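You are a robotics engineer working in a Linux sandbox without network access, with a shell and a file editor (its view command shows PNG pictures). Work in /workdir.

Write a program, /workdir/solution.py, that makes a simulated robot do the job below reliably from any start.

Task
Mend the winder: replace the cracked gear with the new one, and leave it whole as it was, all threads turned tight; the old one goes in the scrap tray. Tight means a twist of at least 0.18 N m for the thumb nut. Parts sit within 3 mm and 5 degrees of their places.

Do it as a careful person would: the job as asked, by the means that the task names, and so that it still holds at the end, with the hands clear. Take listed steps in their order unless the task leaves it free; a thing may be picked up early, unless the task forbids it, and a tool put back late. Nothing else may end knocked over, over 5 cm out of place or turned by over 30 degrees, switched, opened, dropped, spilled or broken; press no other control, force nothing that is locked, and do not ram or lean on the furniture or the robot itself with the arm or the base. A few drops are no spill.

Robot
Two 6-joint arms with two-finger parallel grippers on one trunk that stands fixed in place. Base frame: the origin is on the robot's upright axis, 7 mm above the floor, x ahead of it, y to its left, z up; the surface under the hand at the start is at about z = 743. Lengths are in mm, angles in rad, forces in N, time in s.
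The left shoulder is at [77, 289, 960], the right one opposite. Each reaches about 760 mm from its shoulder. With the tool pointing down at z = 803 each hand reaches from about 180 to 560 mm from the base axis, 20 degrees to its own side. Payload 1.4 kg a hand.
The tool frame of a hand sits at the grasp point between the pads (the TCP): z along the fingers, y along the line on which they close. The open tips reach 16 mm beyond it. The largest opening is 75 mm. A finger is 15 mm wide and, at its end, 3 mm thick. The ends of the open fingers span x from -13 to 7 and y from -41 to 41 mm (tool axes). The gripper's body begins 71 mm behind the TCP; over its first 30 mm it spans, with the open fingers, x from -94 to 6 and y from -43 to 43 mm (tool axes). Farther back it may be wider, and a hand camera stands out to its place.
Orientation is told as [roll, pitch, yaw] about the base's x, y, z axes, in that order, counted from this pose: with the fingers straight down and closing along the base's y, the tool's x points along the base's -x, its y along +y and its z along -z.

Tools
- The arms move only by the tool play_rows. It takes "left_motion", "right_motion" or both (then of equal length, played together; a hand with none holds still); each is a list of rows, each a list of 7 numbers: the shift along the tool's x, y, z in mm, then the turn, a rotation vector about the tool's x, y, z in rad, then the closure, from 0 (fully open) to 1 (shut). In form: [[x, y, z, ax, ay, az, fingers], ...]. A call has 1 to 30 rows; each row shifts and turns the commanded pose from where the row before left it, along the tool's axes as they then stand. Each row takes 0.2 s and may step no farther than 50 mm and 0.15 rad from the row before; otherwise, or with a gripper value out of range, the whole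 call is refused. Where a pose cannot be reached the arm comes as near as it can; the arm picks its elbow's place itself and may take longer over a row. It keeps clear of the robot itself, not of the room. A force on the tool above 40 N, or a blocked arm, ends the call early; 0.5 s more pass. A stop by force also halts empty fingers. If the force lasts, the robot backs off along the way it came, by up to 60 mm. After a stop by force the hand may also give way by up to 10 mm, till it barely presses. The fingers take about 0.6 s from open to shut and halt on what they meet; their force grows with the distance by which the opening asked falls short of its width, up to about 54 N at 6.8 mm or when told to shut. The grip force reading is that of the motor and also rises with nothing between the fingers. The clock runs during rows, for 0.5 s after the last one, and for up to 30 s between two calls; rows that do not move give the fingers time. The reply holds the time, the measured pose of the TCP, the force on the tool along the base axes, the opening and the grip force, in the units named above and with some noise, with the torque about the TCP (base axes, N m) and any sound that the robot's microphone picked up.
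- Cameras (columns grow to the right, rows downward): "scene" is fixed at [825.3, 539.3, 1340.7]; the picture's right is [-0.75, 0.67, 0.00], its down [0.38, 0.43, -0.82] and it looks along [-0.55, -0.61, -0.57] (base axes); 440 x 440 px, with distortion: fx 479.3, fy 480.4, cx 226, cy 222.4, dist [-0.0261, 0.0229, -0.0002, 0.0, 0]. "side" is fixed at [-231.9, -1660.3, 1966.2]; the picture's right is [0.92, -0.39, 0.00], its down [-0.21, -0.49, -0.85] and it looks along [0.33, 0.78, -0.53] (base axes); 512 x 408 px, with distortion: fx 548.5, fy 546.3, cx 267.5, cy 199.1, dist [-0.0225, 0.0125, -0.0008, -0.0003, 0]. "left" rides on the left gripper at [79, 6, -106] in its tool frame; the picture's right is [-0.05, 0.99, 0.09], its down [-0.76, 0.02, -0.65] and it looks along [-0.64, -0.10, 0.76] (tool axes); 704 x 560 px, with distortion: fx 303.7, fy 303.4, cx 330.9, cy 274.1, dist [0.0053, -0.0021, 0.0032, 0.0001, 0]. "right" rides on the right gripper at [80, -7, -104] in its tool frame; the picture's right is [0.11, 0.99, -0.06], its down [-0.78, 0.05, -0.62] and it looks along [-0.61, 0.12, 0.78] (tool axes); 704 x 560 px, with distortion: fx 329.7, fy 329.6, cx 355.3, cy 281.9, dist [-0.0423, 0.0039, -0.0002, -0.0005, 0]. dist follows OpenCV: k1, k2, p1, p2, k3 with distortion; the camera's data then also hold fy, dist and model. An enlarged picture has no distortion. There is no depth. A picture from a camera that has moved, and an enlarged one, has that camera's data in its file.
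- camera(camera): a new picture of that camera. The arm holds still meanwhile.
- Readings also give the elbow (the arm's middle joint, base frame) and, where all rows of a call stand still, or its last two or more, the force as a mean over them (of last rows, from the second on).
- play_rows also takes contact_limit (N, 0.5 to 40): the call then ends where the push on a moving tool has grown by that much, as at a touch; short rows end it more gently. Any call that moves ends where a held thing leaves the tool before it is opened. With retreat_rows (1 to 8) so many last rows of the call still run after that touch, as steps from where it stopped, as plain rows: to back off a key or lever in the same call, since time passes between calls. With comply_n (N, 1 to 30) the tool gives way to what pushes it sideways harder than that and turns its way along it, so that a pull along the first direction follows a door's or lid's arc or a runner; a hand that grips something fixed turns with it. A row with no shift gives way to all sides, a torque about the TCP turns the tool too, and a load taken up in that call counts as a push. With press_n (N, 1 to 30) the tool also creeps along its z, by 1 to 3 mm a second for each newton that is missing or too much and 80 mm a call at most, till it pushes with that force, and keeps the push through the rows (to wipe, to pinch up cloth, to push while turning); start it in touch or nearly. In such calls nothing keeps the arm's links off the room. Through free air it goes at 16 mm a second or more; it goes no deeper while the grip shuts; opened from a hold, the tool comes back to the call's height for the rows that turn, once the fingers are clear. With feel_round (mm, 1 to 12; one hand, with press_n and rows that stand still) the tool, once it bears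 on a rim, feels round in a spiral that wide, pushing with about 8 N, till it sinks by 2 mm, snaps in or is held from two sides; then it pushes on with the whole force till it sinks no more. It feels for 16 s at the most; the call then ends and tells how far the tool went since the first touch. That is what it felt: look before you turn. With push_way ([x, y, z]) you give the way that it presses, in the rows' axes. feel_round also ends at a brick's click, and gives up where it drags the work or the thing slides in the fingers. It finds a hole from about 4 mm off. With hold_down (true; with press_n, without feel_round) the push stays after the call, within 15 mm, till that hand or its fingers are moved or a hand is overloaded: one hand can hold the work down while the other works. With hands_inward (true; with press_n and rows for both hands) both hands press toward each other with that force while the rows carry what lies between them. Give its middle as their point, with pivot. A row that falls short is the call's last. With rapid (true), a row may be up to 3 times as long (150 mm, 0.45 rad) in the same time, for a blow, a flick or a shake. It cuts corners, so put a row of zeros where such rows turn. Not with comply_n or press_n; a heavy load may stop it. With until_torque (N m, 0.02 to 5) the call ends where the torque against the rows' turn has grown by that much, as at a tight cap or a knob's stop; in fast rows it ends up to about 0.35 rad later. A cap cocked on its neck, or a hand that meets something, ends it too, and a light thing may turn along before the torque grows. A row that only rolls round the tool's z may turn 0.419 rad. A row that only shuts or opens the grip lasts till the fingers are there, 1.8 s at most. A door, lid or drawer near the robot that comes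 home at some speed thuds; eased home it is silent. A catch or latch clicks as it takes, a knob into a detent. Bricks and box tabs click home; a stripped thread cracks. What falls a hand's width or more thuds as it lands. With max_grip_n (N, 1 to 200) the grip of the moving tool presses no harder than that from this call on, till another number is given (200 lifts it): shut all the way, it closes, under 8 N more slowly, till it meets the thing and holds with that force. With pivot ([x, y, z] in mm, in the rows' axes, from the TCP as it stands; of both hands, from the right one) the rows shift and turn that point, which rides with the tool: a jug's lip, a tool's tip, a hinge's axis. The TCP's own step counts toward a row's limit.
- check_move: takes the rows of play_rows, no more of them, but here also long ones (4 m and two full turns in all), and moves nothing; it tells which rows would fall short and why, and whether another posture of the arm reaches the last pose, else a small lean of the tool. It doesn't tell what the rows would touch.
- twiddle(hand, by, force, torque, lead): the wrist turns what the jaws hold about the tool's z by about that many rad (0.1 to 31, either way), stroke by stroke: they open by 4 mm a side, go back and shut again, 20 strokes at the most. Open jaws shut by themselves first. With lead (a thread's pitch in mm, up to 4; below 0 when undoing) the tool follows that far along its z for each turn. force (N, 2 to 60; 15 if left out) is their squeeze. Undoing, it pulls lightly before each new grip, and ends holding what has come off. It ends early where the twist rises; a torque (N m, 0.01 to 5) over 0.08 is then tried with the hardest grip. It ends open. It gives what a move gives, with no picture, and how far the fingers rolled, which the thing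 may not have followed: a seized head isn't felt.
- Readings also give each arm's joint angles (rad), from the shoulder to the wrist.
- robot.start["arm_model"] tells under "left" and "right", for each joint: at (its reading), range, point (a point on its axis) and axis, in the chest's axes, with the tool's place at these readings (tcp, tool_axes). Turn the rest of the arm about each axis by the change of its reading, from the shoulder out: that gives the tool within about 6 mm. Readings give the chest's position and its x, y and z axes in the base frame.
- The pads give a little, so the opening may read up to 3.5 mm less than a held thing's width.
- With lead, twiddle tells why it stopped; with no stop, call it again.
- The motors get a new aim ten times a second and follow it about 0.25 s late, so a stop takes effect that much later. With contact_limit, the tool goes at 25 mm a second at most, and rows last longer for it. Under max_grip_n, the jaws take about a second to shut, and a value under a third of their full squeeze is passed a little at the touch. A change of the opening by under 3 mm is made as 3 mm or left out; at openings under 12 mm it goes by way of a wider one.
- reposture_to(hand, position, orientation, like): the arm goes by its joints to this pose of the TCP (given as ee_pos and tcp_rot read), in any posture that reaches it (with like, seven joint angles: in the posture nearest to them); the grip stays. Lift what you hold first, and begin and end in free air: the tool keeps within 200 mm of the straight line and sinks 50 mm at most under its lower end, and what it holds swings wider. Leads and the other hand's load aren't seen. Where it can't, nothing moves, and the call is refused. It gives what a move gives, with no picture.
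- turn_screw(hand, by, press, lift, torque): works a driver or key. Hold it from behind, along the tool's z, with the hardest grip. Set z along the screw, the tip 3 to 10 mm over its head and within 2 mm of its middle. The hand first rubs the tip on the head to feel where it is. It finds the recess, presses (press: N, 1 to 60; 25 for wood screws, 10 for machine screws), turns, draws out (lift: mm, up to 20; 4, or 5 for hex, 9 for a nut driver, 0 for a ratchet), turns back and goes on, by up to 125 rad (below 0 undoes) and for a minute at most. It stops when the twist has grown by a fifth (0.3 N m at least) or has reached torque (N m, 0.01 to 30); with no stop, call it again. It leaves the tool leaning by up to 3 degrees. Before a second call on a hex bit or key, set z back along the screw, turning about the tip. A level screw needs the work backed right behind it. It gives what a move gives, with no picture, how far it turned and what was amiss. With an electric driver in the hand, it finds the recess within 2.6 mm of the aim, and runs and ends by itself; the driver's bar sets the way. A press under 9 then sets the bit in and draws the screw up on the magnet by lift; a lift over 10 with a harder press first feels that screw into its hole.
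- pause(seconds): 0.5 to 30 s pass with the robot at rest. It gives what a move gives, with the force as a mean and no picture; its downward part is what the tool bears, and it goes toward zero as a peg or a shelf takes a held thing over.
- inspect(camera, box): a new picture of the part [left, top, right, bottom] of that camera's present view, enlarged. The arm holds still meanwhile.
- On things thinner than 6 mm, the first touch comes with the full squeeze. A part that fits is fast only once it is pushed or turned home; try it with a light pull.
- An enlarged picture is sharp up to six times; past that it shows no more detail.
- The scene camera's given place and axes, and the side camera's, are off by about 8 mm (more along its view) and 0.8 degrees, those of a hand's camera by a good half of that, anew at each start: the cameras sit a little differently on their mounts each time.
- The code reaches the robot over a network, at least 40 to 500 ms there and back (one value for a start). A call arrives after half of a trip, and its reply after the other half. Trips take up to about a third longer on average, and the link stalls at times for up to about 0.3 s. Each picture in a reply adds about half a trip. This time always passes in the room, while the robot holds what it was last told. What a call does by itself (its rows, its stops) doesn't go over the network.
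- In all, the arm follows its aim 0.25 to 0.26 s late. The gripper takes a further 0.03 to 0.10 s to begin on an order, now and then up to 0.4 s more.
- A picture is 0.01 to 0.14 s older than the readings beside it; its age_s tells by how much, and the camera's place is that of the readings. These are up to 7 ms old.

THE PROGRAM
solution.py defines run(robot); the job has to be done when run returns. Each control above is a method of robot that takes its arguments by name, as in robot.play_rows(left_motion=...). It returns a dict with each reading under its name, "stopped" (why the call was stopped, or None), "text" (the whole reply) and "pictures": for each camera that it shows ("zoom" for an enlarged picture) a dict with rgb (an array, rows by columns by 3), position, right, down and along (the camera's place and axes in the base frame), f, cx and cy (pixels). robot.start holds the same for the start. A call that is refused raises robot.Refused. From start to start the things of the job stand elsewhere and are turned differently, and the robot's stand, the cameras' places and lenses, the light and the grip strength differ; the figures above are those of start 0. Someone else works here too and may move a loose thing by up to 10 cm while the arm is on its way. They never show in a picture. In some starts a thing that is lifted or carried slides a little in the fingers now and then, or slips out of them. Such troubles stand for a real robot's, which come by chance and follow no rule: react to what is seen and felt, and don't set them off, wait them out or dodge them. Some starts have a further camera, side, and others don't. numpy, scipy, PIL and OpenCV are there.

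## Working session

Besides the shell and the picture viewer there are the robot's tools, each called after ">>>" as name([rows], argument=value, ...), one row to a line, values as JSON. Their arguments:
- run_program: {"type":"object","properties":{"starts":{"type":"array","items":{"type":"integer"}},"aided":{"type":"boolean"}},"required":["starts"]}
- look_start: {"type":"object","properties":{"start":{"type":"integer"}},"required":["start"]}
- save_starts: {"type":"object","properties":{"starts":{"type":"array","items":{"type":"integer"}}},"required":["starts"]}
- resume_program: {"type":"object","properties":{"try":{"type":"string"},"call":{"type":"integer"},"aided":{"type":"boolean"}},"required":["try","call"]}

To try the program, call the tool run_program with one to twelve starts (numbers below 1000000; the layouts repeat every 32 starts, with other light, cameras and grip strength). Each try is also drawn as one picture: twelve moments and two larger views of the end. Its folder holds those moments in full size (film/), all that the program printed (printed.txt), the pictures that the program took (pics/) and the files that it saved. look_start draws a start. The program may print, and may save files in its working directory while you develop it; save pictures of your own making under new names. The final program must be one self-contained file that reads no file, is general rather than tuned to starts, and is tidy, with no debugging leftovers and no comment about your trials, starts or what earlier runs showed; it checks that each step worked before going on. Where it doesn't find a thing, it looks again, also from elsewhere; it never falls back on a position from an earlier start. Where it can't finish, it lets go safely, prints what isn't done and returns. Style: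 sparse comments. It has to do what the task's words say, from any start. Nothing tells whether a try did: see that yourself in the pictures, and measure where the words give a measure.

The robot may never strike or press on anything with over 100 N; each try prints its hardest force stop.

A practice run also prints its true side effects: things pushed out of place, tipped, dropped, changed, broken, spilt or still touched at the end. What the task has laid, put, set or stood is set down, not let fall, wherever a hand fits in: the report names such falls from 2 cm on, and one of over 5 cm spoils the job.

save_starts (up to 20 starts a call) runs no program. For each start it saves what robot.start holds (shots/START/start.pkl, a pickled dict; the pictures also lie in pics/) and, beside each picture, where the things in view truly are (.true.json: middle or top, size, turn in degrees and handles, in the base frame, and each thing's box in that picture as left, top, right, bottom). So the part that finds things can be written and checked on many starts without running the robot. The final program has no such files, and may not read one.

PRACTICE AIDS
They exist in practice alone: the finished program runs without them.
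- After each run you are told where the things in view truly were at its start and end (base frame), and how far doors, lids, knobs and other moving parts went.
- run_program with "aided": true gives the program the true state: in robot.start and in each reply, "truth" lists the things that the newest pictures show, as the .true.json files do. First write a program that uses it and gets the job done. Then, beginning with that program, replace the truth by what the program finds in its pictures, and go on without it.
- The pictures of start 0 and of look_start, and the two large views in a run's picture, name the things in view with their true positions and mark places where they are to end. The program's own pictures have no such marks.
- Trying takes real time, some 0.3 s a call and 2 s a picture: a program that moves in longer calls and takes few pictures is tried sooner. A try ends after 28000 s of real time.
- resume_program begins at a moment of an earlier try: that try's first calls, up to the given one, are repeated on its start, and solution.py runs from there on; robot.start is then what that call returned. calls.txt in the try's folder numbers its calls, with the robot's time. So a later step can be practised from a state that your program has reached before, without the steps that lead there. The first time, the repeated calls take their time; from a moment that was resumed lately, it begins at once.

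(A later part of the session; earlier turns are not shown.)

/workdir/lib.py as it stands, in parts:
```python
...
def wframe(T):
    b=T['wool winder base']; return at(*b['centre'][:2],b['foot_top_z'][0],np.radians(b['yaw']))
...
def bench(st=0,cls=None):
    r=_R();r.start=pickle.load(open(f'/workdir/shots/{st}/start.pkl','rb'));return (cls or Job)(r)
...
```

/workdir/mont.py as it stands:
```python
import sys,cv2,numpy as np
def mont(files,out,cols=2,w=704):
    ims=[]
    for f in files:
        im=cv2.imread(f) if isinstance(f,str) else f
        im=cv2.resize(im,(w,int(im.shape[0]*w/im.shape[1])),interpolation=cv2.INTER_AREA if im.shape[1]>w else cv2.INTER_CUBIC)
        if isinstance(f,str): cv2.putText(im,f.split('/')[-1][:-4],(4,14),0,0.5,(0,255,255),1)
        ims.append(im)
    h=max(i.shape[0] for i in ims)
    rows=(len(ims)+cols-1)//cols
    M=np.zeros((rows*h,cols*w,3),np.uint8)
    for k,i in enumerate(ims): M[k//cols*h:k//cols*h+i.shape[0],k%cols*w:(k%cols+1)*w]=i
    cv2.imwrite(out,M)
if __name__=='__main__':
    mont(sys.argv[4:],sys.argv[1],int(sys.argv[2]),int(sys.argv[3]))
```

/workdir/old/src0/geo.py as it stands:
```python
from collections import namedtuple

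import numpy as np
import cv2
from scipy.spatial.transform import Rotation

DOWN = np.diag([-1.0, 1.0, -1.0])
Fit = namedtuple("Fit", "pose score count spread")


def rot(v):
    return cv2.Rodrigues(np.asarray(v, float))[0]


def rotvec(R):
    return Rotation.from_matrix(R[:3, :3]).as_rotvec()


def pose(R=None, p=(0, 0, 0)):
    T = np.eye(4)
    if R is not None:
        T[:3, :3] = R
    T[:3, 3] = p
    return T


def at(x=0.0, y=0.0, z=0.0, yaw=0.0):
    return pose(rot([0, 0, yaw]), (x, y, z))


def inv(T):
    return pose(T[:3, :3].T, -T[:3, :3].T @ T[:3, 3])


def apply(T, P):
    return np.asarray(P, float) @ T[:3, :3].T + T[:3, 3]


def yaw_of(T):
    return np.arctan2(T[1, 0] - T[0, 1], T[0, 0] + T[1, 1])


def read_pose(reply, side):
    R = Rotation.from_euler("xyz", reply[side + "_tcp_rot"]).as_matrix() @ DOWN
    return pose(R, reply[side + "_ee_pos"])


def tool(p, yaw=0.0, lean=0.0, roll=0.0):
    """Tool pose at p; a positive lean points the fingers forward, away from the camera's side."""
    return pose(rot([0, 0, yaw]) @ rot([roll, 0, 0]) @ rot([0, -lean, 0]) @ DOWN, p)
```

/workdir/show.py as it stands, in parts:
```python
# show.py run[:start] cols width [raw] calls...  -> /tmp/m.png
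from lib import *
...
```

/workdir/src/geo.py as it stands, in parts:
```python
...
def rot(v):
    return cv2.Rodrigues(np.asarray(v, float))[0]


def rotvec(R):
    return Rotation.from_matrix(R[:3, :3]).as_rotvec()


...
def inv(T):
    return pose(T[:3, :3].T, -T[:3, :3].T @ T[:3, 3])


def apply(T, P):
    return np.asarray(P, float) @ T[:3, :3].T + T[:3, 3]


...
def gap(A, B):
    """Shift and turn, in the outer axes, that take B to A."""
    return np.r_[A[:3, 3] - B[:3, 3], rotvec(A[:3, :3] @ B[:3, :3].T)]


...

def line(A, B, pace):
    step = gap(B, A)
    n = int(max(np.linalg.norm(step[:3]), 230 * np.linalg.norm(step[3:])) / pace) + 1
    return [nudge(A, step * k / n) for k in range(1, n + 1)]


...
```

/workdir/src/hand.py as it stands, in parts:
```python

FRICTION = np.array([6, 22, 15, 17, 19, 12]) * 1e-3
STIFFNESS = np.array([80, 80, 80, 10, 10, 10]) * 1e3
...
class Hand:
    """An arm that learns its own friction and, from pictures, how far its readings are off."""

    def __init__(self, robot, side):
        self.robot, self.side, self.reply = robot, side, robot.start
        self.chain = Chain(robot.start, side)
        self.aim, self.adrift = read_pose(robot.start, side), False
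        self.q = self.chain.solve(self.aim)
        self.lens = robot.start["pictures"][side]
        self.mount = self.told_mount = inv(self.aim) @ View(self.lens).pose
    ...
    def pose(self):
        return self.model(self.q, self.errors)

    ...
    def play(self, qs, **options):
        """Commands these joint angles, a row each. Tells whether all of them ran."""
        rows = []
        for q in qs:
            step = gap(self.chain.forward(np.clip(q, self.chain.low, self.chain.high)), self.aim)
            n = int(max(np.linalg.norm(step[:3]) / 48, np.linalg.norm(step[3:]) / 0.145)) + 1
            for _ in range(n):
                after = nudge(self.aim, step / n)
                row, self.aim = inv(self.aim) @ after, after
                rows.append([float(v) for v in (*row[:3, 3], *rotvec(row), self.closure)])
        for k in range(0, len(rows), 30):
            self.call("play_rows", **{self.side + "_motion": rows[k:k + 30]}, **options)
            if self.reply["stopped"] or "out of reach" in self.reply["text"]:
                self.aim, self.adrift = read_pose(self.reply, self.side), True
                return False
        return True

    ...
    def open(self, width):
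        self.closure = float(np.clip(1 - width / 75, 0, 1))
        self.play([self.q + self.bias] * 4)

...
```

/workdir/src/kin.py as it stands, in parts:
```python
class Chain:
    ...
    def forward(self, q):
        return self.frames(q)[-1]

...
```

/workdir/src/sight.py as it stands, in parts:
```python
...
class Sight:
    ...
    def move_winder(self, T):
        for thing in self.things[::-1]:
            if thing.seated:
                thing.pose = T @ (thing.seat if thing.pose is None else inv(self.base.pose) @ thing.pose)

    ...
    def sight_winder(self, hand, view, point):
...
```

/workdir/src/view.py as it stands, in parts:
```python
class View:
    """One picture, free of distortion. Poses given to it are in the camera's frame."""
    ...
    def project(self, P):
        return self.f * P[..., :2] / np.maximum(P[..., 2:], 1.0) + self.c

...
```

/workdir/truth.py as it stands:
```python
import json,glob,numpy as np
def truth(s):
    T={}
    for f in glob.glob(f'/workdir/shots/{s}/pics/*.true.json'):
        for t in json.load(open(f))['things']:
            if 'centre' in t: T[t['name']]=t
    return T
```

```bash
cd /workdir
./py - <<'EOF'
s=open('/workdir/src/hand.py').read()
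a=s.index("            step = gap(self.chain.forward(np.clip");b=s.index("        for k in range(0, len(rows), 30)")
s=s[:a]+'''            goal = self.chain.forward(np.clip(q, self.chain.low, self.chain.high))
            for T in line(self.aim, goal, 48, 0.148):
                step = inv(self.aim) @ T
                shift, turn = step[:3, 3].round(1), rotvec(step).round(4)
                self.aim = self.aim @ pose(rot(turn), shift)
                rows.append([float(v) for v in (*shift, *turn, self.closure)])
'''+s[b:]
s=s.replace("FRICTION = np.array([6, 22, 15, 17, 19, 12]) * 1e-3","FRICTION = np.array([6, 26, 19, 18, 20, 13]) * 1e-3")
open('/workdir/src/hand.py','w').write(s)
s=open('/workdir/src/geo.py').read()
s=s.replace('''def line(A, B, pace):
    step = gap(B, A)
    n = int(max(np.linalg.norm(step[:3]), 230 * np.linalg.norm(step[3:])) / pace) + 1''','''def line(A, B, pace, turn=0.05):
    step = gap(B, A)
    n = int(max(np.linalg.norm(step[:3]) / pace, np.linalg.norm(step[3:]) / turn)) + 1''')
open('/workdir/src/geo.py','w').write(s)
EOF
cat > exp/ortho.py <<'EOF'
from lib import *
ims=[]
for st in range(16):
    B=bench(st);T=truth(st);W=wframe(T);B.move_winder(W);row=[]
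    for h in B.hands:
        v=View(B.robot.start['pictures'][h.side]);ok=B.sight_winder(h,v,B.base.middle)
        y,x=np.mgrid[220:-240:-2,-440:440:2]
        uv=v.project(apply(inv(h.camera)@W,np.dstack([x,y,0*x]))).astype(np.float32)
        im=cv2.remap(v.rgb,uv[...,0],uv[...,1],cv2.INTER_LINEAR)[...,::-1].copy()
        cv2.putText(im,f'{st} {h.side} {ok}',(5,20),0,.6,(0,255,255),2)
        for yy in(-100,-150,-200): cv2.line(im,(210,(220-yy)//2),(230,(220-yy)//2),(0,255,0))
        ims.append(im)
mont(ims,'/tmp/m.png',4,440)
EOF
./py exp/ortho.py
```

```text
(no output)
```

View /tmp/m.png

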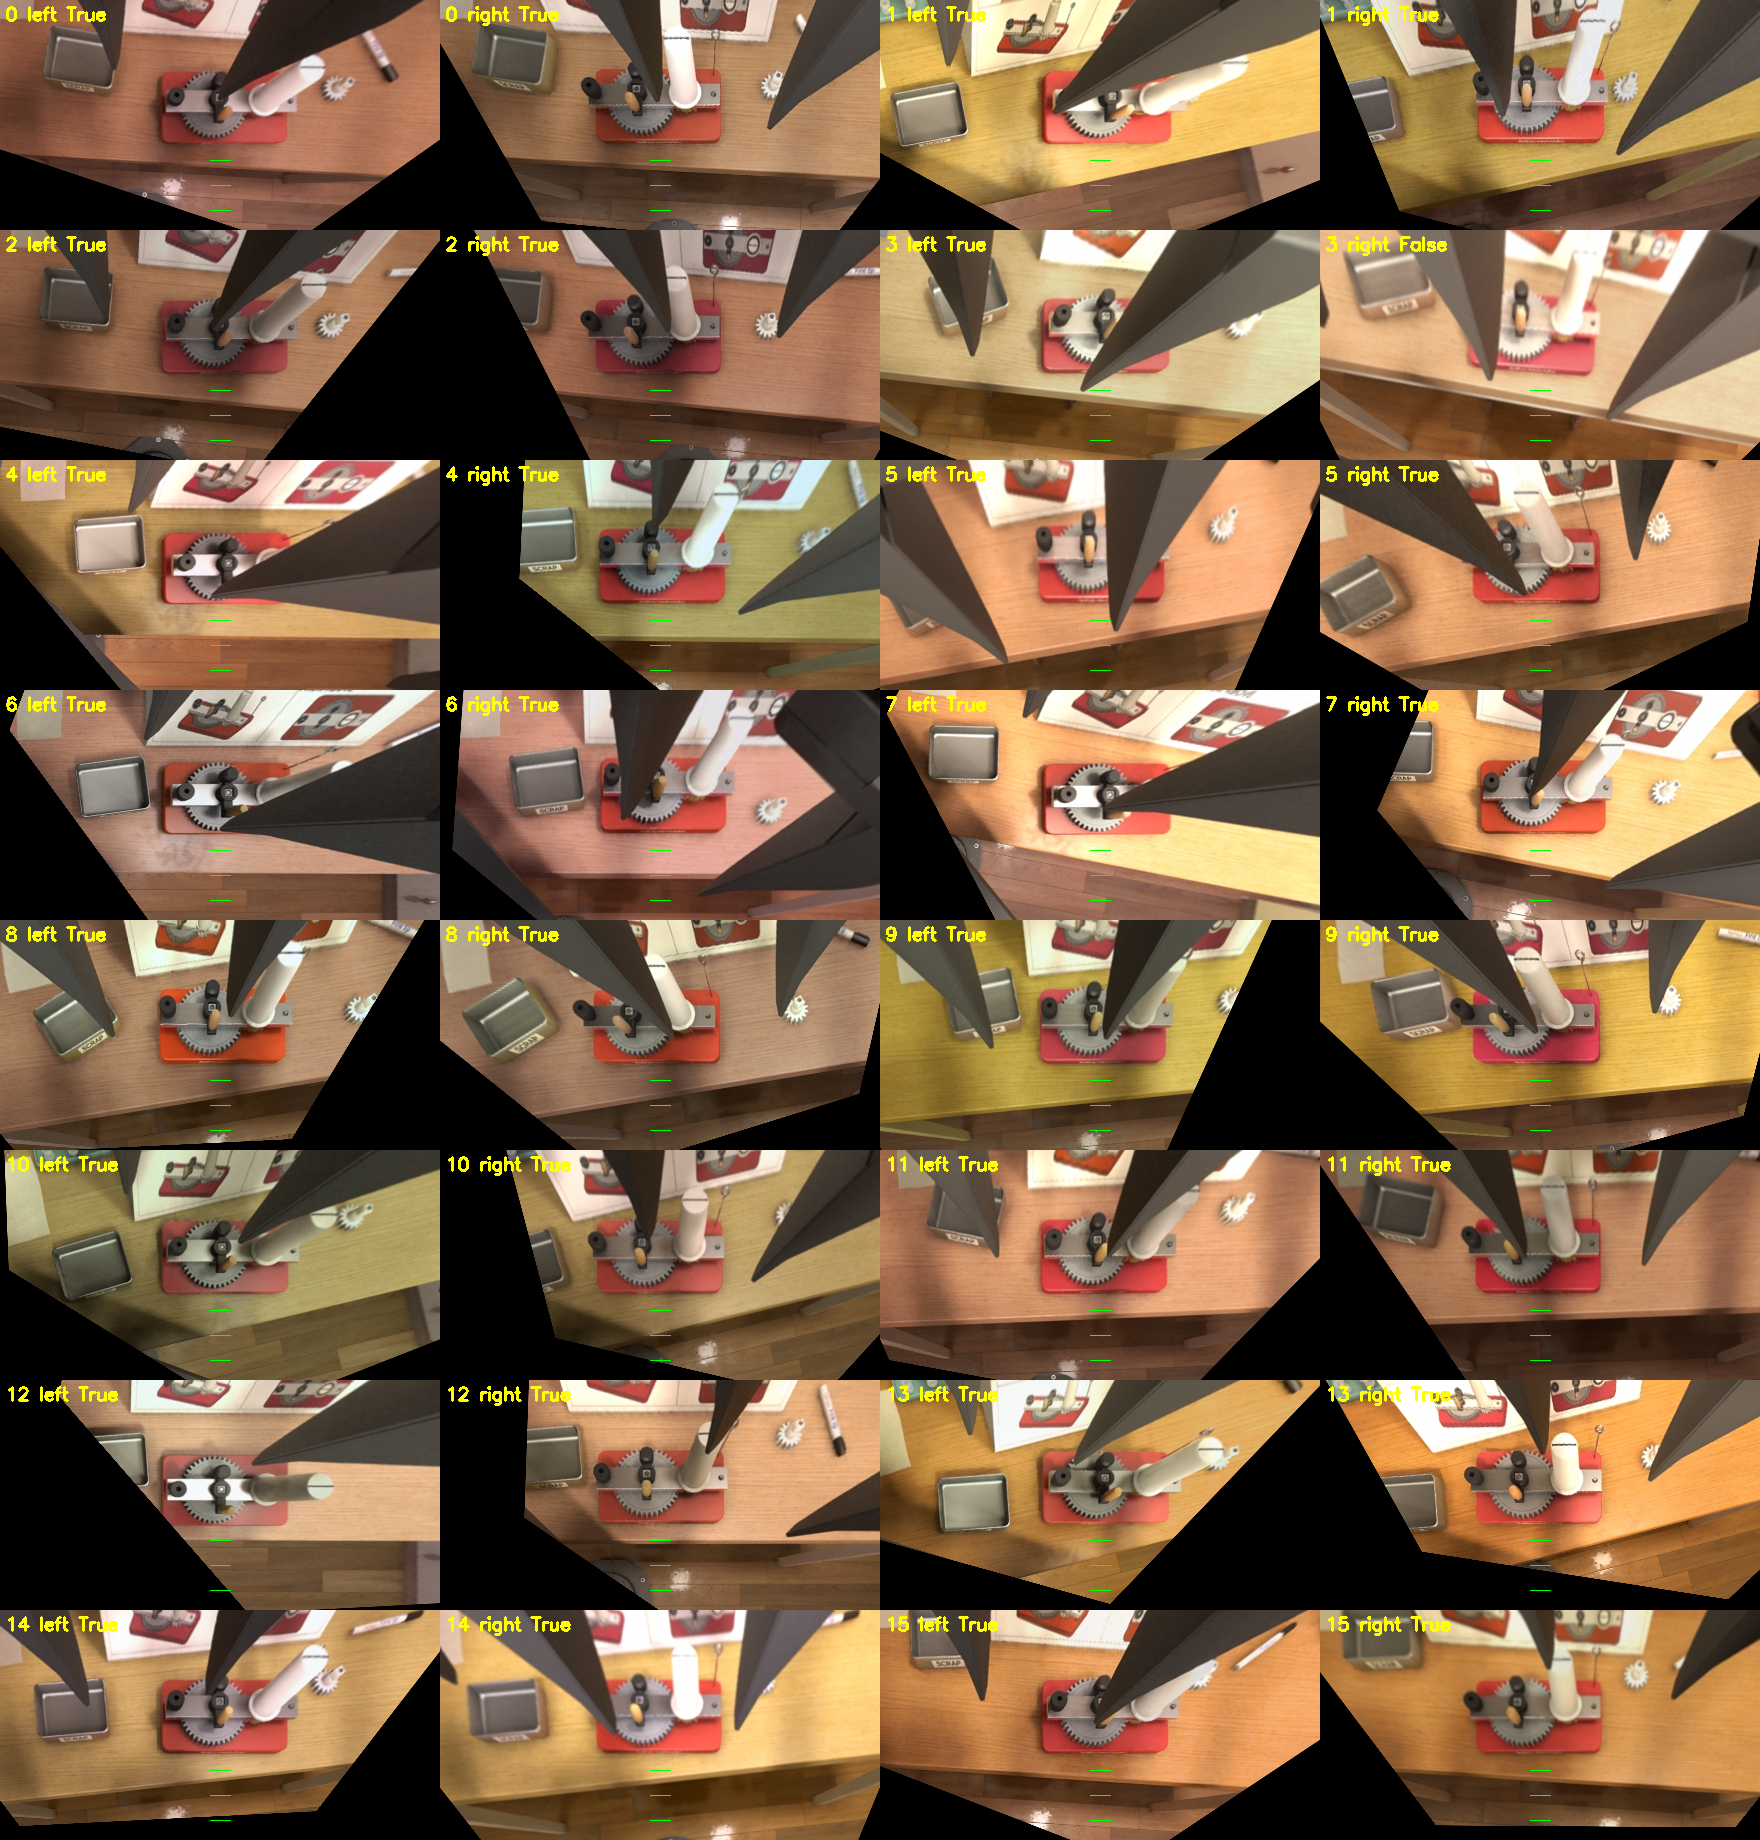

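```bash
cd /workdir && cat build.sh && wc -l src/*.py && cat src/geo.py src/kin.py src/mesh.py
```

```text
#!/bin/bash
# build.sh            -> final program;  build.sh exp/x.py -> dev build with that run()
cd /workdir/src
cat geo.py kin.py mesh.py view.py shapes.py hand.py things.py sight.py $(ls search.py 2>/dev/null) plan.py job.py > ../solution.py
cd ..
if [ -n "$1" ]; then cat src/dev.py "$@" >> solution.py; fi
python3 -m py_compile solution.py && wc -l solution.py
   87 src/dev.py
   78 src/geo.py
  175 src/hand.py
   81 src/job.py
   60 src/kin.py
   77 src/mesh.py
  124 src/plan.py
   66 src/shapes.py
  132 src/sight.py
   53 src/things.py
  173 src/view.py
 1106 total
from collections import namedtuple
from functools import lru_cache
from itertools import accumulate, islice

import numpy as np
import cv2
from scipy.linalg import block_diag
from scipy.ndimage import maximum_filter1d
from scipy.spatial.transform import Rotation

DOWN = np.diag([-1.0, 1.0, -1.0])


def rot(v):
    return cv2.Rodrigues(np.asarray(v, float))[0]


def rotvec(R):
    return Rotation.from_matrix(R[:3, :3]).as_rotvec()


def pose(R=None, p=(0, 0, 0)):
    T = np.eye(4)
    if R is not None:
        T[:3, :3] = R
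    T[:3, 3] = p
    return T


def at(x=0.0, y=0.0, z=0.0, yaw=0.0):
    return pose(rot([0, 0, yaw]), (x, y, z))


def inv(T):
    return pose(T[:3, :3].T, -T[:3, :3].T @ T[:3, 3])


def apply(T, P):
    return np.asarray(P, float) @ T[:3, :3].T + T[:3, 3]


def yaw_of(T):
    return np.arctan2(T[1, 0] - T[0, 1], T[0, 0] + T[1, 1])


def tilt_of(T):
    return np.arccos(np.clip(T[2, 2], -1, 1))


def wrap(angle, period=2 * np.pi):
    return (angle + period / 2) % period - period / 2


def gap(A, B):
    """Shift and turn, in the outer axes, that take B to A."""
    return np.r_[A[:3, 3] - B[:3, 3], rotvec(A[:3, :3] @ B[:3, :3].T)]


def nudge(T, step, about=None):
    about = T[:3, 3] if about is None else about
    R = rot(step[3:])
    return pose(R, about - R @ about + step[:3]) @ T


def line(A, B, pace, turn=0.05):
    step = gap(B, A)
    n = int(max(np.linalg.norm(step[:3]) / pace, np.linalg.norm(step[3:]) / turn)) + 1
    return [nudge(A, step * k / n) for k in range(1, n + 1)]


def read_pose(reply, side):
    R = Rotation.from_euler("xyz", reply[side + "_tcp_rot"]).as_matrix() @ DOWN
    return pose(R, reply[side + "_ee_pos"])


def tool(p, yaw=0.0, lean=0.0, roll=0.0):
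    """Tool pose at p; a positive lean points the fingers forward, away from the camera's side."""
    return pose(rot([0, 0, yaw]) @ rot([roll, 0, 0]) @ rot([0, -lean, 0]) @ DOWN, p)


class Chain:
    """One arm: swing, three bends in an upright plane, wrist roll and spin."""

    def __init__(self, start, side):
        m = start["arm_model"][side]
        used = [i for i, a in enumerate(m["axis"]) if np.any(a)]
        chest = pose(np.array(start["chest axes"]).T, start["chest position"])
        points = apply(chest, np.array(m["point"])[used])
        axes = unit(np.array(m["axis"])[used] @ chest[:3, :3].T)
        self.foot = np.r_[points[0, :2], points[1, 2]]
        swing = np.arctan2(-axes[1, 0], axes[1, 1])
        plane = inv(at(*self.foot, swing))
        points, axes = apply(plane, points), axes @ plane[:3, :3].T
        tcp = plane @ chest @ pose(rot(rotvec(np.array(m["tool_axes"]).T)), m["tcp"])
        along = np.linalg.lstsq(np.c_[axes[4], -axes[5]], points[5] - points[4], rcond=None)[0]
        wrist = points[4] + along[0] * axes[4]
        pitch, roll, spin = self.wrist_angles(tcp[:3, :3])
        self.shoulder = points[1, 0]
        self.upper, self.fore = np.linalg.norm(np.diff(points[1:4], axis=0), axis=1)
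        self.drop = rot([0, -pitch, 0]) @ (wrist - points[3]) * [1, 0, 1]
        self.wrist = apply(inv(tcp), wrist)
        self.tip = pose(DOWN) @ pose(p=-self.wrist)
        signs = np.sign([axes[0, 2], *axes[1:4, 1], axes[4] @ rot([0, pitch, 0])[:, 0], -axes[5] @ tcp[:3, 2]])
        spans = np.array(m["range"])[used] - np.array(m["at"])[used, None]
        self.low, self.high = np.sort(self.solve(inv(plane) @ tcp)[:, None] + signs[:, None] * spans).T
        self.low[2] = max(self.low[2], 0.2)

    @staticmethod
    def wrist_angles(R):
        R = R @ DOWN
        return np.arctan2(R[0, 2], R[2, 2]), np.arcsin(np.clip(-R[1, 2], -1, 1)), np.arctan2(R[1, 0], R[1, 1])

    def frames(self, q):
        links = [at(*self.foot, q[0]), pose(rot([0, q[1], 0]), (self.shoulder, 0, 0)),
                 pose(rot([0, q[2], 0]), (self.upper, 0, 0)), pose(rot([0, q[3], 0]), (self.fore, 0, 0)),
                 pose(rot([q[4], 0, 0]), self.drop), at(yaw=q[5]), self.tip]
        return list(accumulate(links, np.matmul))

    def forward(self, q):
        return self.frames(q)[-1]

    def jacobian(self, q):
        *joints, tip = self.frames(q)
        axes = np.array([T[:3, k] for T, k in zip(joints, (2, 1, 1, 1, 0, 2))])
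        return np.c_[np.cross(axes, [tip[:3, 3] - T[:3, 3] for T in joints]), axes].T

    def solve(self, goal):
        """Joint angles for a tool pose; out of reach, the elbow comes out straight."""
        w = apply(goal, self.wrist) - self.foot
        swing = np.arctan2(w[1], w[0])
        pitch, roll, spin = self.wrist_angles(rot([0, 0, -swing]) @ goal[:3, :3])
        x, _, z = np.array([np.hypot(w[0], w[1]) - self.shoulder, 0, w[2]]) - rot([0, pitch, 0]) @ self.drop
        bend = np.arccos(np.clip((x * x + z * z - self.upper ** 2 - self.fore ** 2) / (2 * self.upper * self.fore), -1, 1))
        lift = np.arctan2(-z, x) - np.arctan2(self.fore * np.sin(bend), self.upper + self.fore * np.cos(bend))
        return np.array([swing, lift, bend, pitch - lift - bend, roll, spin])

    def room(self, q):
        return min((q - self.low).min(), (self.high - q).min())


def unit(v):
    return v / np.maximum(np.linalg.norm(v, axis=-1, keepdims=True), 1e-9)


class Solid:
    """A stack of level outlines, kept as edges (ends and both face normals) and triangles."""

    def __init__(self, *levels, tone=0, drawn=True):
        R = np.array([np.c_[o, np.full(len(o), float(z))] for o, z in levels])
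        nxt = np.roll(R, -1, 1)
        up = np.tile([0.0, 0, 1], (1, R.shape[1], 1))
        side = unit(np.cross(nxt[1:] - R[:-1], R[1:] - nxt[:-1]))
        N = np.concatenate([-up if len(R) > 1 else up, side, up])
        level = np.stack([R, nxt, N[:-1], N[1:]], 2)
        rising = np.stack([R[:-1], R[1:], np.roll(side, 1, 1), side], 2)
        self.edges = np.concatenate([level, rising]).reshape(-1, 4, 3)
        self.sharp = (np.sum(self.edges[:, 2] * self.edges[:, 3], 1) < 0.8) | (len(R) == 1)
        mid = np.broadcast_to(R.mean(1, keepdims=True), R.shape)
        faces = [(R[:-1], nxt[:-1], nxt[1:]), (R[:-1], nxt[1:], R[1:])]
        if len(R) > 1:
            faces += [(mid[:1], nxt[:1], R[:1]), (mid[-1:], R[-1:], nxt[-1:])]
        self.faces = np.concatenate([np.stack(f, 2) for f in faces]).reshape(-1, 3, 3)
        self.low, self.high = R.min((0, 1)), R.max((0, 1))
        self.tone, self.drawn = tone, drawn

    def hides(self, eye, P):
        rays = P - eye
        with np.errstate(divide="ignore", invalid="ignore"):
            t0, t1 = (self.low - eye) / rays, (self.high - eye) / rays
        near = np.minimum(t0, t1).max(1) < np.minimum(np.maximum(t0, t1).min(1), 1)
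        if not near.any() or not len(self.faces):
            return np.zeros(len(P), bool)
        F = self.faces - eye
        normals = np.cross(F, np.roll(F, -1, 1))
        volume = np.sum(normals[:, 0] * F[:, 2], 1)
        front = volume < -1e-6
        k = (normals[front] / volume[front, None, None]) @ rays[near].T
        near[near] = ((k.min(1) >= 0) & (k.sum(1) > 1.001)).any(0)
        return near


def circle(r, x=0.0, y=0.0, n=40):
    a = np.arange(n) * 2 * np.pi / n
    return np.c_[x + r * np.cos(a), y + r * np.sin(a)]


def rect(x0, x1, y0, y1):
    return np.array([[x0, y0], [x1, y0], [x1, y1], [x0, y1]], float)


def square(h):
    return rect(-h, h, -h, h)


def rounded(hx, hy, r, n=5):
    a = np.linspace(0, np.pi / 2, n)
    corners = [(1, 1), (-1, 1), (-1, -1), (1, -1)]
    return np.concatenate([np.c_[sx * (hx - r) + r * np.cos(a + k * np.pi / 2),
                                 sy * (hy - r) + r * np.sin(a + k * np.pi / 2)]
                           for k, (sx, sy) in enumerate(corners)])


def toothed(count, flank, phase=0.0):
    """Gear outline from one flank, given as (radius, half width) from root to tip."""
    r, half = np.array(flank, float).T
    a = (np.r_[-half / r, (half / r)[::-1]] + (np.arange(count)[:, None] + phase) * 2 * np.pi / count).ravel()
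    return np.tile(np.r_[r, r[::-1]], count)[:, None] * np.c_[np.cos(a), np.sin(a)]


def lathe(*profile, x=0.0, y=0.0, **kind):
    return Solid(*[(circle(r, x, y), z) for r, z in profile], **kind)


def prism(outline, z0, z1, **kind):
    return Solid((outline, z0), (outline, z1), **kind)
```

```bash
cd /workdir && cat src/view.py src/shapes.py
```

```text
class View:
    """One picture, free of distortion. Poses given to it are in the camera's frame."""

    def __init__(self, pic):
        rgb = np.ascontiguousarray(pic["rgb"], dtype=np.uint8)
        self.f, self.c = float(pic["f"]), np.array([pic["cx"], pic["cy"]], float)
        if pic.get("dist") is not None:
            K = np.array([[self.f, 0, self.c[0]], [0, pic["fy"], self.c[1]], [0, 0, 1]])
            plain = K.copy()
            plain[1, 1] = self.f
            maps = cv2.initUndistortRectifyMap(K, np.array(pic["dist"], float), None, plain, rgb.shape[1::-1], cv2.CV_32F)
            rgb = cv2.remap(rgb, *maps, cv2.INTER_LINEAR, borderMode=cv2.BORDER_REPLICATE)
        self.rgb = rgb
        self.size = np.array(rgb.shape[1::-1])
        self.smooth = cv2.GaussianBlur(rgb.astype(np.float32), (0, 0), 0.9)
        axes = np.array([pic["right"], pic["down"], pic["along"]], float).T
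        self.pose = pose(rot(rotvec(axes)), pic["position"])
        self.maps = {}

    def project(self, P):
        return self.f * P[..., :2] / np.maximum(P[..., 2:], 1.0) + self.c

    def colours(self, uv):
        uv = np.asarray(uv, np.float32)
        return cv2.remap(self.smooth, uv[..., 0], uv[..., 1], cv2.INTER_LINEAR, borderMode=cv2.BORDER_REPLICATE)

    def outline(self, shape, T, others=(), count=500, border=3):
        """Points on the visible edges of a shape: place, direction, outward side and contrast's sign."""
        eye = inv(T)[:3, 3]
        drawn = [s for s in shape if s.drawn]
        E = np.concatenate([s.edges for s in drawn])
        facing = np.einsum("ijk,ik->ij", E[:, 2:], eye - E[:, 0]) > 0
        rim = facing[:, 0] != facing[:, 1]
        tone = np.concatenate([np.full(len(s.edges), s.tone) for s in drawn]) * rim
        sharp = np.concatenate([s.sharp for s in drawn])
        ends = apply(T, E[:, :2])
        index = np.flatnonzero((rim | sharp & facing.any(1)) & (ends[..., 2].min(1) > 15))
        if not len(index):
            return np.zeros((0, 12))
        uv = self.project(ends[index])
        length = np.minimum(np.linalg.norm(uv[:, 1] - uv[:, 0], axis=1), 4000)
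        total = np.cumsum(length)
        s = np.arange(1.0, total[-1], max(2.0, total[-1] / (12 * count)))
        k = np.searchsorted(total, s)
        part, k = 1 - (total[k] - s) / length[k], index[k]
        P = E[k, 0] + part[:, None] * (E[k, 1] - E[k, 0])
        rows = np.c_[P, unit(E[k, 1] - E[k, 0]), unit(E[k, 2] + E[k, 3]), tone[k], k, part]
        uv = self.project(apply(T, P))
        rows = rows[np.all((uv > border) & (uv < self.size - 1 - border), 1)]
        rows = rows[np.unique(np.linspace(0, len(rows) - 1, min(len(rows), 2 * count)).astype(int))]
        for solids, S in [*others, (shape, T)]:
            D = inv(S) @ T
            origin, Q = apply(D, eye), apply(D, rows[:, :3])
            seen = np.ones(len(rows), bool)
            for solid in solids:
                seen[seen] = ~solid.hides(origin, Q[seen])
            rows = rows[seen]
        return rows

    def normals(self, rows, T):
        P = apply(T, rows[:, :3])
        uv = self.project(P)
        t = unit(self.project(P + 0.1 * rows[:, 3:6] @ T[:3, :3].T) - uv)
        n = np.c_[-t[:, 1], t[:, 0]]
        out = self.project(P + 0.1 * rows[:, 6:9] @ T[:3, :3].T) - uv
        return uv, n * np.where(np.sum(n * out, 1) < 0, -1, 1)[:, None]

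    def crossings(self, uv, n, tone, reach):
        """The strongest picture edges along each normal: offsets in pixels and weights."""
        s = np.arange(-reach - 2, reach + 3)
        t = np.c_[n[:, 1], -n[:, 0]]
        lines = [self.colours((uv + d * t)[:, None] + s[None, :, None] * n[:, None]) for d in (-2, 0, 2)]
        line = sum(lines) / 3
        slope = (line[:, 2:] - line[:, :-2]) / 2
        g = np.linalg.norm(slope, axis=2)
        askew = np.linalg.norm(lines[2] - lines[0], axis=2)[:, 2:-2] / 4
        a, b, c = g[:, :-2], g[:, 1:-1], g[:, 2:]
        peak = (b >= a) & (b > c) & (b > 1.8 * askew)
        offset = s[2:-2] + 0.5 * (a - c) / np.minimum(a - 2 * b + c, -1e-6) * peak
        faint = 1.5 + 0.02 * line[:, 2:-2].mean(2)
        weight = peak * b ** 2 / (b ** 2 + faint ** 2) * (b > 0.5 * faint)
        weight *= np.where(tone[:, None] * slope[:, 1:-1].sum(2) > 0, 0.2, 1)
        best = np.argsort(-weight, 1)[:, :5]
        return np.take_along_axis(offset, best, 1), np.take_along_axis(weight, best, 1)

    def edge_maps(self, scale):
        """Nearness to picture edges, for twelve directions, at a coarser scale."""
        if scale not in self.maps:
            small = cv2.resize(self.smooth, None, fx=1 / scale, fy=1 / scale, interpolation=cv2.INTER_AREA)
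            gx, gy = cv2.Scharr(small, -1, 1, 0) / 32, cv2.Scharr(small, -1, 0, 1) / 32
            xx, yy, xy = (gx * gx).sum(2), (gy * gy).sum(2), (gx * gy).sum(2)
            angle, g = 0.5 * np.arctan2(2 * xy, xx - yy), np.hypot(xx - yy, 2 * xy)
            strength = g / (g + (2.5 + 0.03 * small.mean(2)) ** 2 + 0.5 * cv2.dilate(g, np.ones((3, 3))))
            maps = []
            for k in range(12):
                m = cv2.GaussianBlur(1.5 * strength * np.cos(angle - k * np.pi / 12) ** 12, (0, 0), 0.8)
                maps.append((m - 0.7 * cv2.blur(m, (11, 11))).astype(np.float32))
            self.maps[scale] = np.array(maps)
        return self.maps[scale]

    def slide(self, items, reach, hiders=(), scale=3, count=120):
        """Best match of shapes shifted together by up to reach pixels: its score and the shift in space."""
        found = []
        for shape, T in items:
            rows = self.outline(shape, T, [*hiders, *[o for o in items if o[0] is not shape]], count, -reach // 2)
            found.append(np.column_stack([*self.normals(rows, T), apply(T, rows[:, :3])]))
        found = np.concatenate(found)
        if len(found) < 12:
            return 0.0, np.eye(4)
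        maps = self.edge_maps(scale)
        bins = np.round(np.arctan2(found[:, 3], found[:, 2]) * 12 / np.pi).astype(int) % 12
        r = int(np.ceil(reach / scale))
        votes = np.zeros((2 * r + 1, 2 * r + 1), np.float32)
        for k, (u, v) in zip(bins, np.round((found[:, :2] + 0.5) / scale - 0.5).astype(int) - r):
            patch = maps[k, max(v, 0):max(v + 2 * r + 1, 0), max(u, 0):max(u + 2 * r + 1, 0)]
            votes[max(-v, 0):, max(-u, 0):][:patch.shape[0], :patch.shape[1]] += patch
        votes *= 1 - 0.15 * np.add.outer(*[np.linspace(-1, 1, 2 * r + 1) ** 2] * 2)
        v, u = np.unravel_index(votes.argmax(), votes.shape)
        a = found[:, 4:].mean(0)
        b = np.r_[(self.project(a) + scale * np.array([u - r, v - r]) - self.c) / self.f, 1]
        return float(votes.max() / len(found)), pose(p=b * a[2] - a)


class Guess:
    """A shape's pose in the camera's frame, to be refined. Slack is its spread about the prior."""

    def __init__(self, shape, T, slack, prior=None, about=(0, 0, 0)):
        self.shape, self.pose, self.slack = shape, T, np.array(slack, float)
        self.prior = T if prior is None else prior
        self.about = pose(p=about)
        self.score, self.count = 0.0, 0

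    def offset(self):
        return gap(self.pose @ self.about, self.prior @ self.about)


def refine(view, guesses, axes, hiders=(), sway=(1e-5,) * 6, pivot=np.zeros(3), reaches=(12, 6, 3), count=200):
    """Fits the guesses to the picture's edges. Slacks count along the given axes; sway is the slack of
    them all together, about the pivot. Returns how they moved together, and how surely."""
    n = 6 * len(guesses)
    turn = np.kron(np.eye(2), axes)
    stiff = block_diag(*[turn @ np.diag(1 / np.square(s)) @ turn.T for s in [*[g.slack for g in guesses], sway]])
    scene = np.eye(4)
    for reach in reaches:
        found = []
        for i, g in enumerate(guesses):
            rows = view.outline(g.shape, g.pose, [*hiders, *[(o.shape, o.pose) for o in guesses if o is not g]], count)
            g.score, g.count = 0.0, len(rows)
            if len(rows) > 3:
                uv, normal = view.normals(rows, g.pose)
                found.append((i, g, rows, uv, normal, *view.crossings(uv, normal, rows[:, 9], reach)))
        for width in np.geomspace(reach / 2, reach / 4, 5):
            H = stiff.copy()
            b = -stiff @ np.concatenate([g.offset() for g in guesses] + [gap(scene @ pose(p=pivot), pose(p=pivot))])
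            for i, g, rows, uv, normal, offset, weight in found:
                Q = apply(g.pose, rows[:, :3])
                r = offset - np.sum((view.project(Q) - uv) * normal, 1)[:, None]
                w = weight ** 2 * np.exp(-0.5 * (r / width) ** 2)
                w /= (w.sum(1, keepdims=True) + 0.2) * (3 * width) ** 2
                d = view.f / Q[:, 2:] * np.c_[normal, -np.sum(normal * Q[:, :2], 1) / Q[:, 2]]
                J = np.c_[d, np.cross(Q - (g.pose @ g.about)[:3, 3], d), d, np.cross(Q - pivot, d)]
                k = np.r_[6 * i:6 * i + 6, n:n + 6]
                H[np.ix_(k, k)] += J.T @ (J * w.sum(1)[:, None])
                b[k] += J.T @ (w * r).sum(1)
                g.score = float(np.mean((weight * np.exp(-0.5 * (r / 1.3) ** 2)).max(1)))
            step = np.linalg.solve(H, b)
            shift = nudge(np.eye(4), step[n:], pivot)
            scene = shift @ scene
            for g, own in zip(guesses, step[:n].reshape(-1, 6)):
                g.pose, g.prior = shift @ nudge(g.pose, own, (g.pose @ g.about)[:3, 3]), shift @ g.prior
    return scene, np.sqrt(np.diag(turn.T @ np.linalg.inv(H)[n:, n:] @ turn))


WHEEL_X, GEAR_X, STUD_X, PIN_X = -27.0, 55.0, -102.0, 104.0
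TRAY_FLOOR = 4.0
SMALL_FLANK = [(17.2, 2.6), (21.0, 2.0), (23.7, 0.8)]


def drive_hub():
    return [lathe((10.5, 10), (10.5, 21.8)), Solid((square(6.9), 21.8), (square(6.9), 31.7), (square(5.95), 33)),
            lathe((4.25, 33))]


def base_shape():
    plate = Solid((rounded(120, 68, 15.5), 3), (rounded(120, 68, 15.5), 16), (rounded(118, 66, 13.5), 18))
    pillars = [lathe((8.5, 18), (8.5, 33), x=x) for x in (STUD_X, PIN_X)]
    washers = [lathe((8, 18), (8, 20), x=GEAR_X)]
    axles = [lathe((3.9, 20), (3.9, 50.5), (2.9, 52), x=x) for x in (WHEEL_X, GEAR_X)]
    pin = lathe((4.6, 33), (4.6, 41.5), (3.3, 44.6), x=PIN_X)
    stud = lathe((3.95, 33), (3.95, 47.5), (2.8, 49.7), x=STUD_X)
    return [plate, *pillars, *washers, *axles, pin, stud, lathe((1.4, 18), (1.4, 78), x=106, y=54)]


def wheel_shape():
    return [prism(toothed(40, [(56.3, 2.65), (60.0, 2.08), (62.8, 0.9)]), 0, 10), *drive_hub()]


def gear_shape():
    return [prism(toothed(14, SMALL_FLANK, 0.5), 0, 10), *drive_hub()]


def bridge_shape():
    holes = [lathe((r, 8), x=x) for x, r in ((WHEEL_X, 11.2), (GEAR_X, 11.2), (STUD_X, 4.6), (PIN_X, 5.3))]
    return [prism(rect(-116, 116, -19, 19), 0, 8), *holes]


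def cone_shape():
    return [lathe((28.1, 0), (28.1, 4)), lathe((22, 4), (17.6, 84), (16.1, 87.2)), Solid((rect(-16, 16, -0.8, 0.8), 87.4))]


def crank_shape():
    return [lathe((15, 0), (15, 12), (14, 13), tone=-1), prism(rect(-7, 7, -41.7, 29), 3.5, 11.7, tone=-1),
            lathe((12, 4), (12, 17), (9, 20), y=29, tone=-1), Solid((square(7.35), 13)),
            lathe((6, 12), (8, 19.7), (8, 36), (5.5, 40), y=-34)]


def nut_shape():
    return [lathe((8.8, 0), (8.8, 5), tone=-1), lathe((13.2, 5), (13.2, 20), tone=-1), lathe((4.2, 20))]


def tray_shape():
    walls = [rect(-63, -61, -44, 44), rect(61, 63, -44, 44), rect(-59, 59, -48, -46), rect(-59, 59, 46, 48)]
    return [Solid((rounded(65, 50, 12), 27)), Solid((rounded(62, 47, 9), 27.5)),
            prism(rounded(62, 47, 9), 0, TRAY_FLOOR - 1, drawn=False), *[prism(w, 0, 26, drawn=False) for w in walls]]


def finger_shape(opening):
    levels = [(-61, -89, 3.7, 29.3), (-36, -55, 2.2, 17.7), (-11.6, -30.8, 0.75, 7.8), (16, -7.2, 0.1, 2.95)]
    fingers = [Solid(*[(rect(back, 5.1, *sorted(s * (opening / 2 + np.array([inner, outer])))), z)
                       for z, back, inner, outer in levels], tone=-1) for s in (1, -1)]
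    for finger in fingers:
        finger.sharp[:] = False
    return [*fingers, prism(rect(-120, 8, -90, 90), -100, -54, drawn=False)]


def leaflet_shape():
    return [prism(rect(-260, 260, y, 200), 0, 2 * y + 30, drawn=False) for y in range(0, 130, 15)]
```

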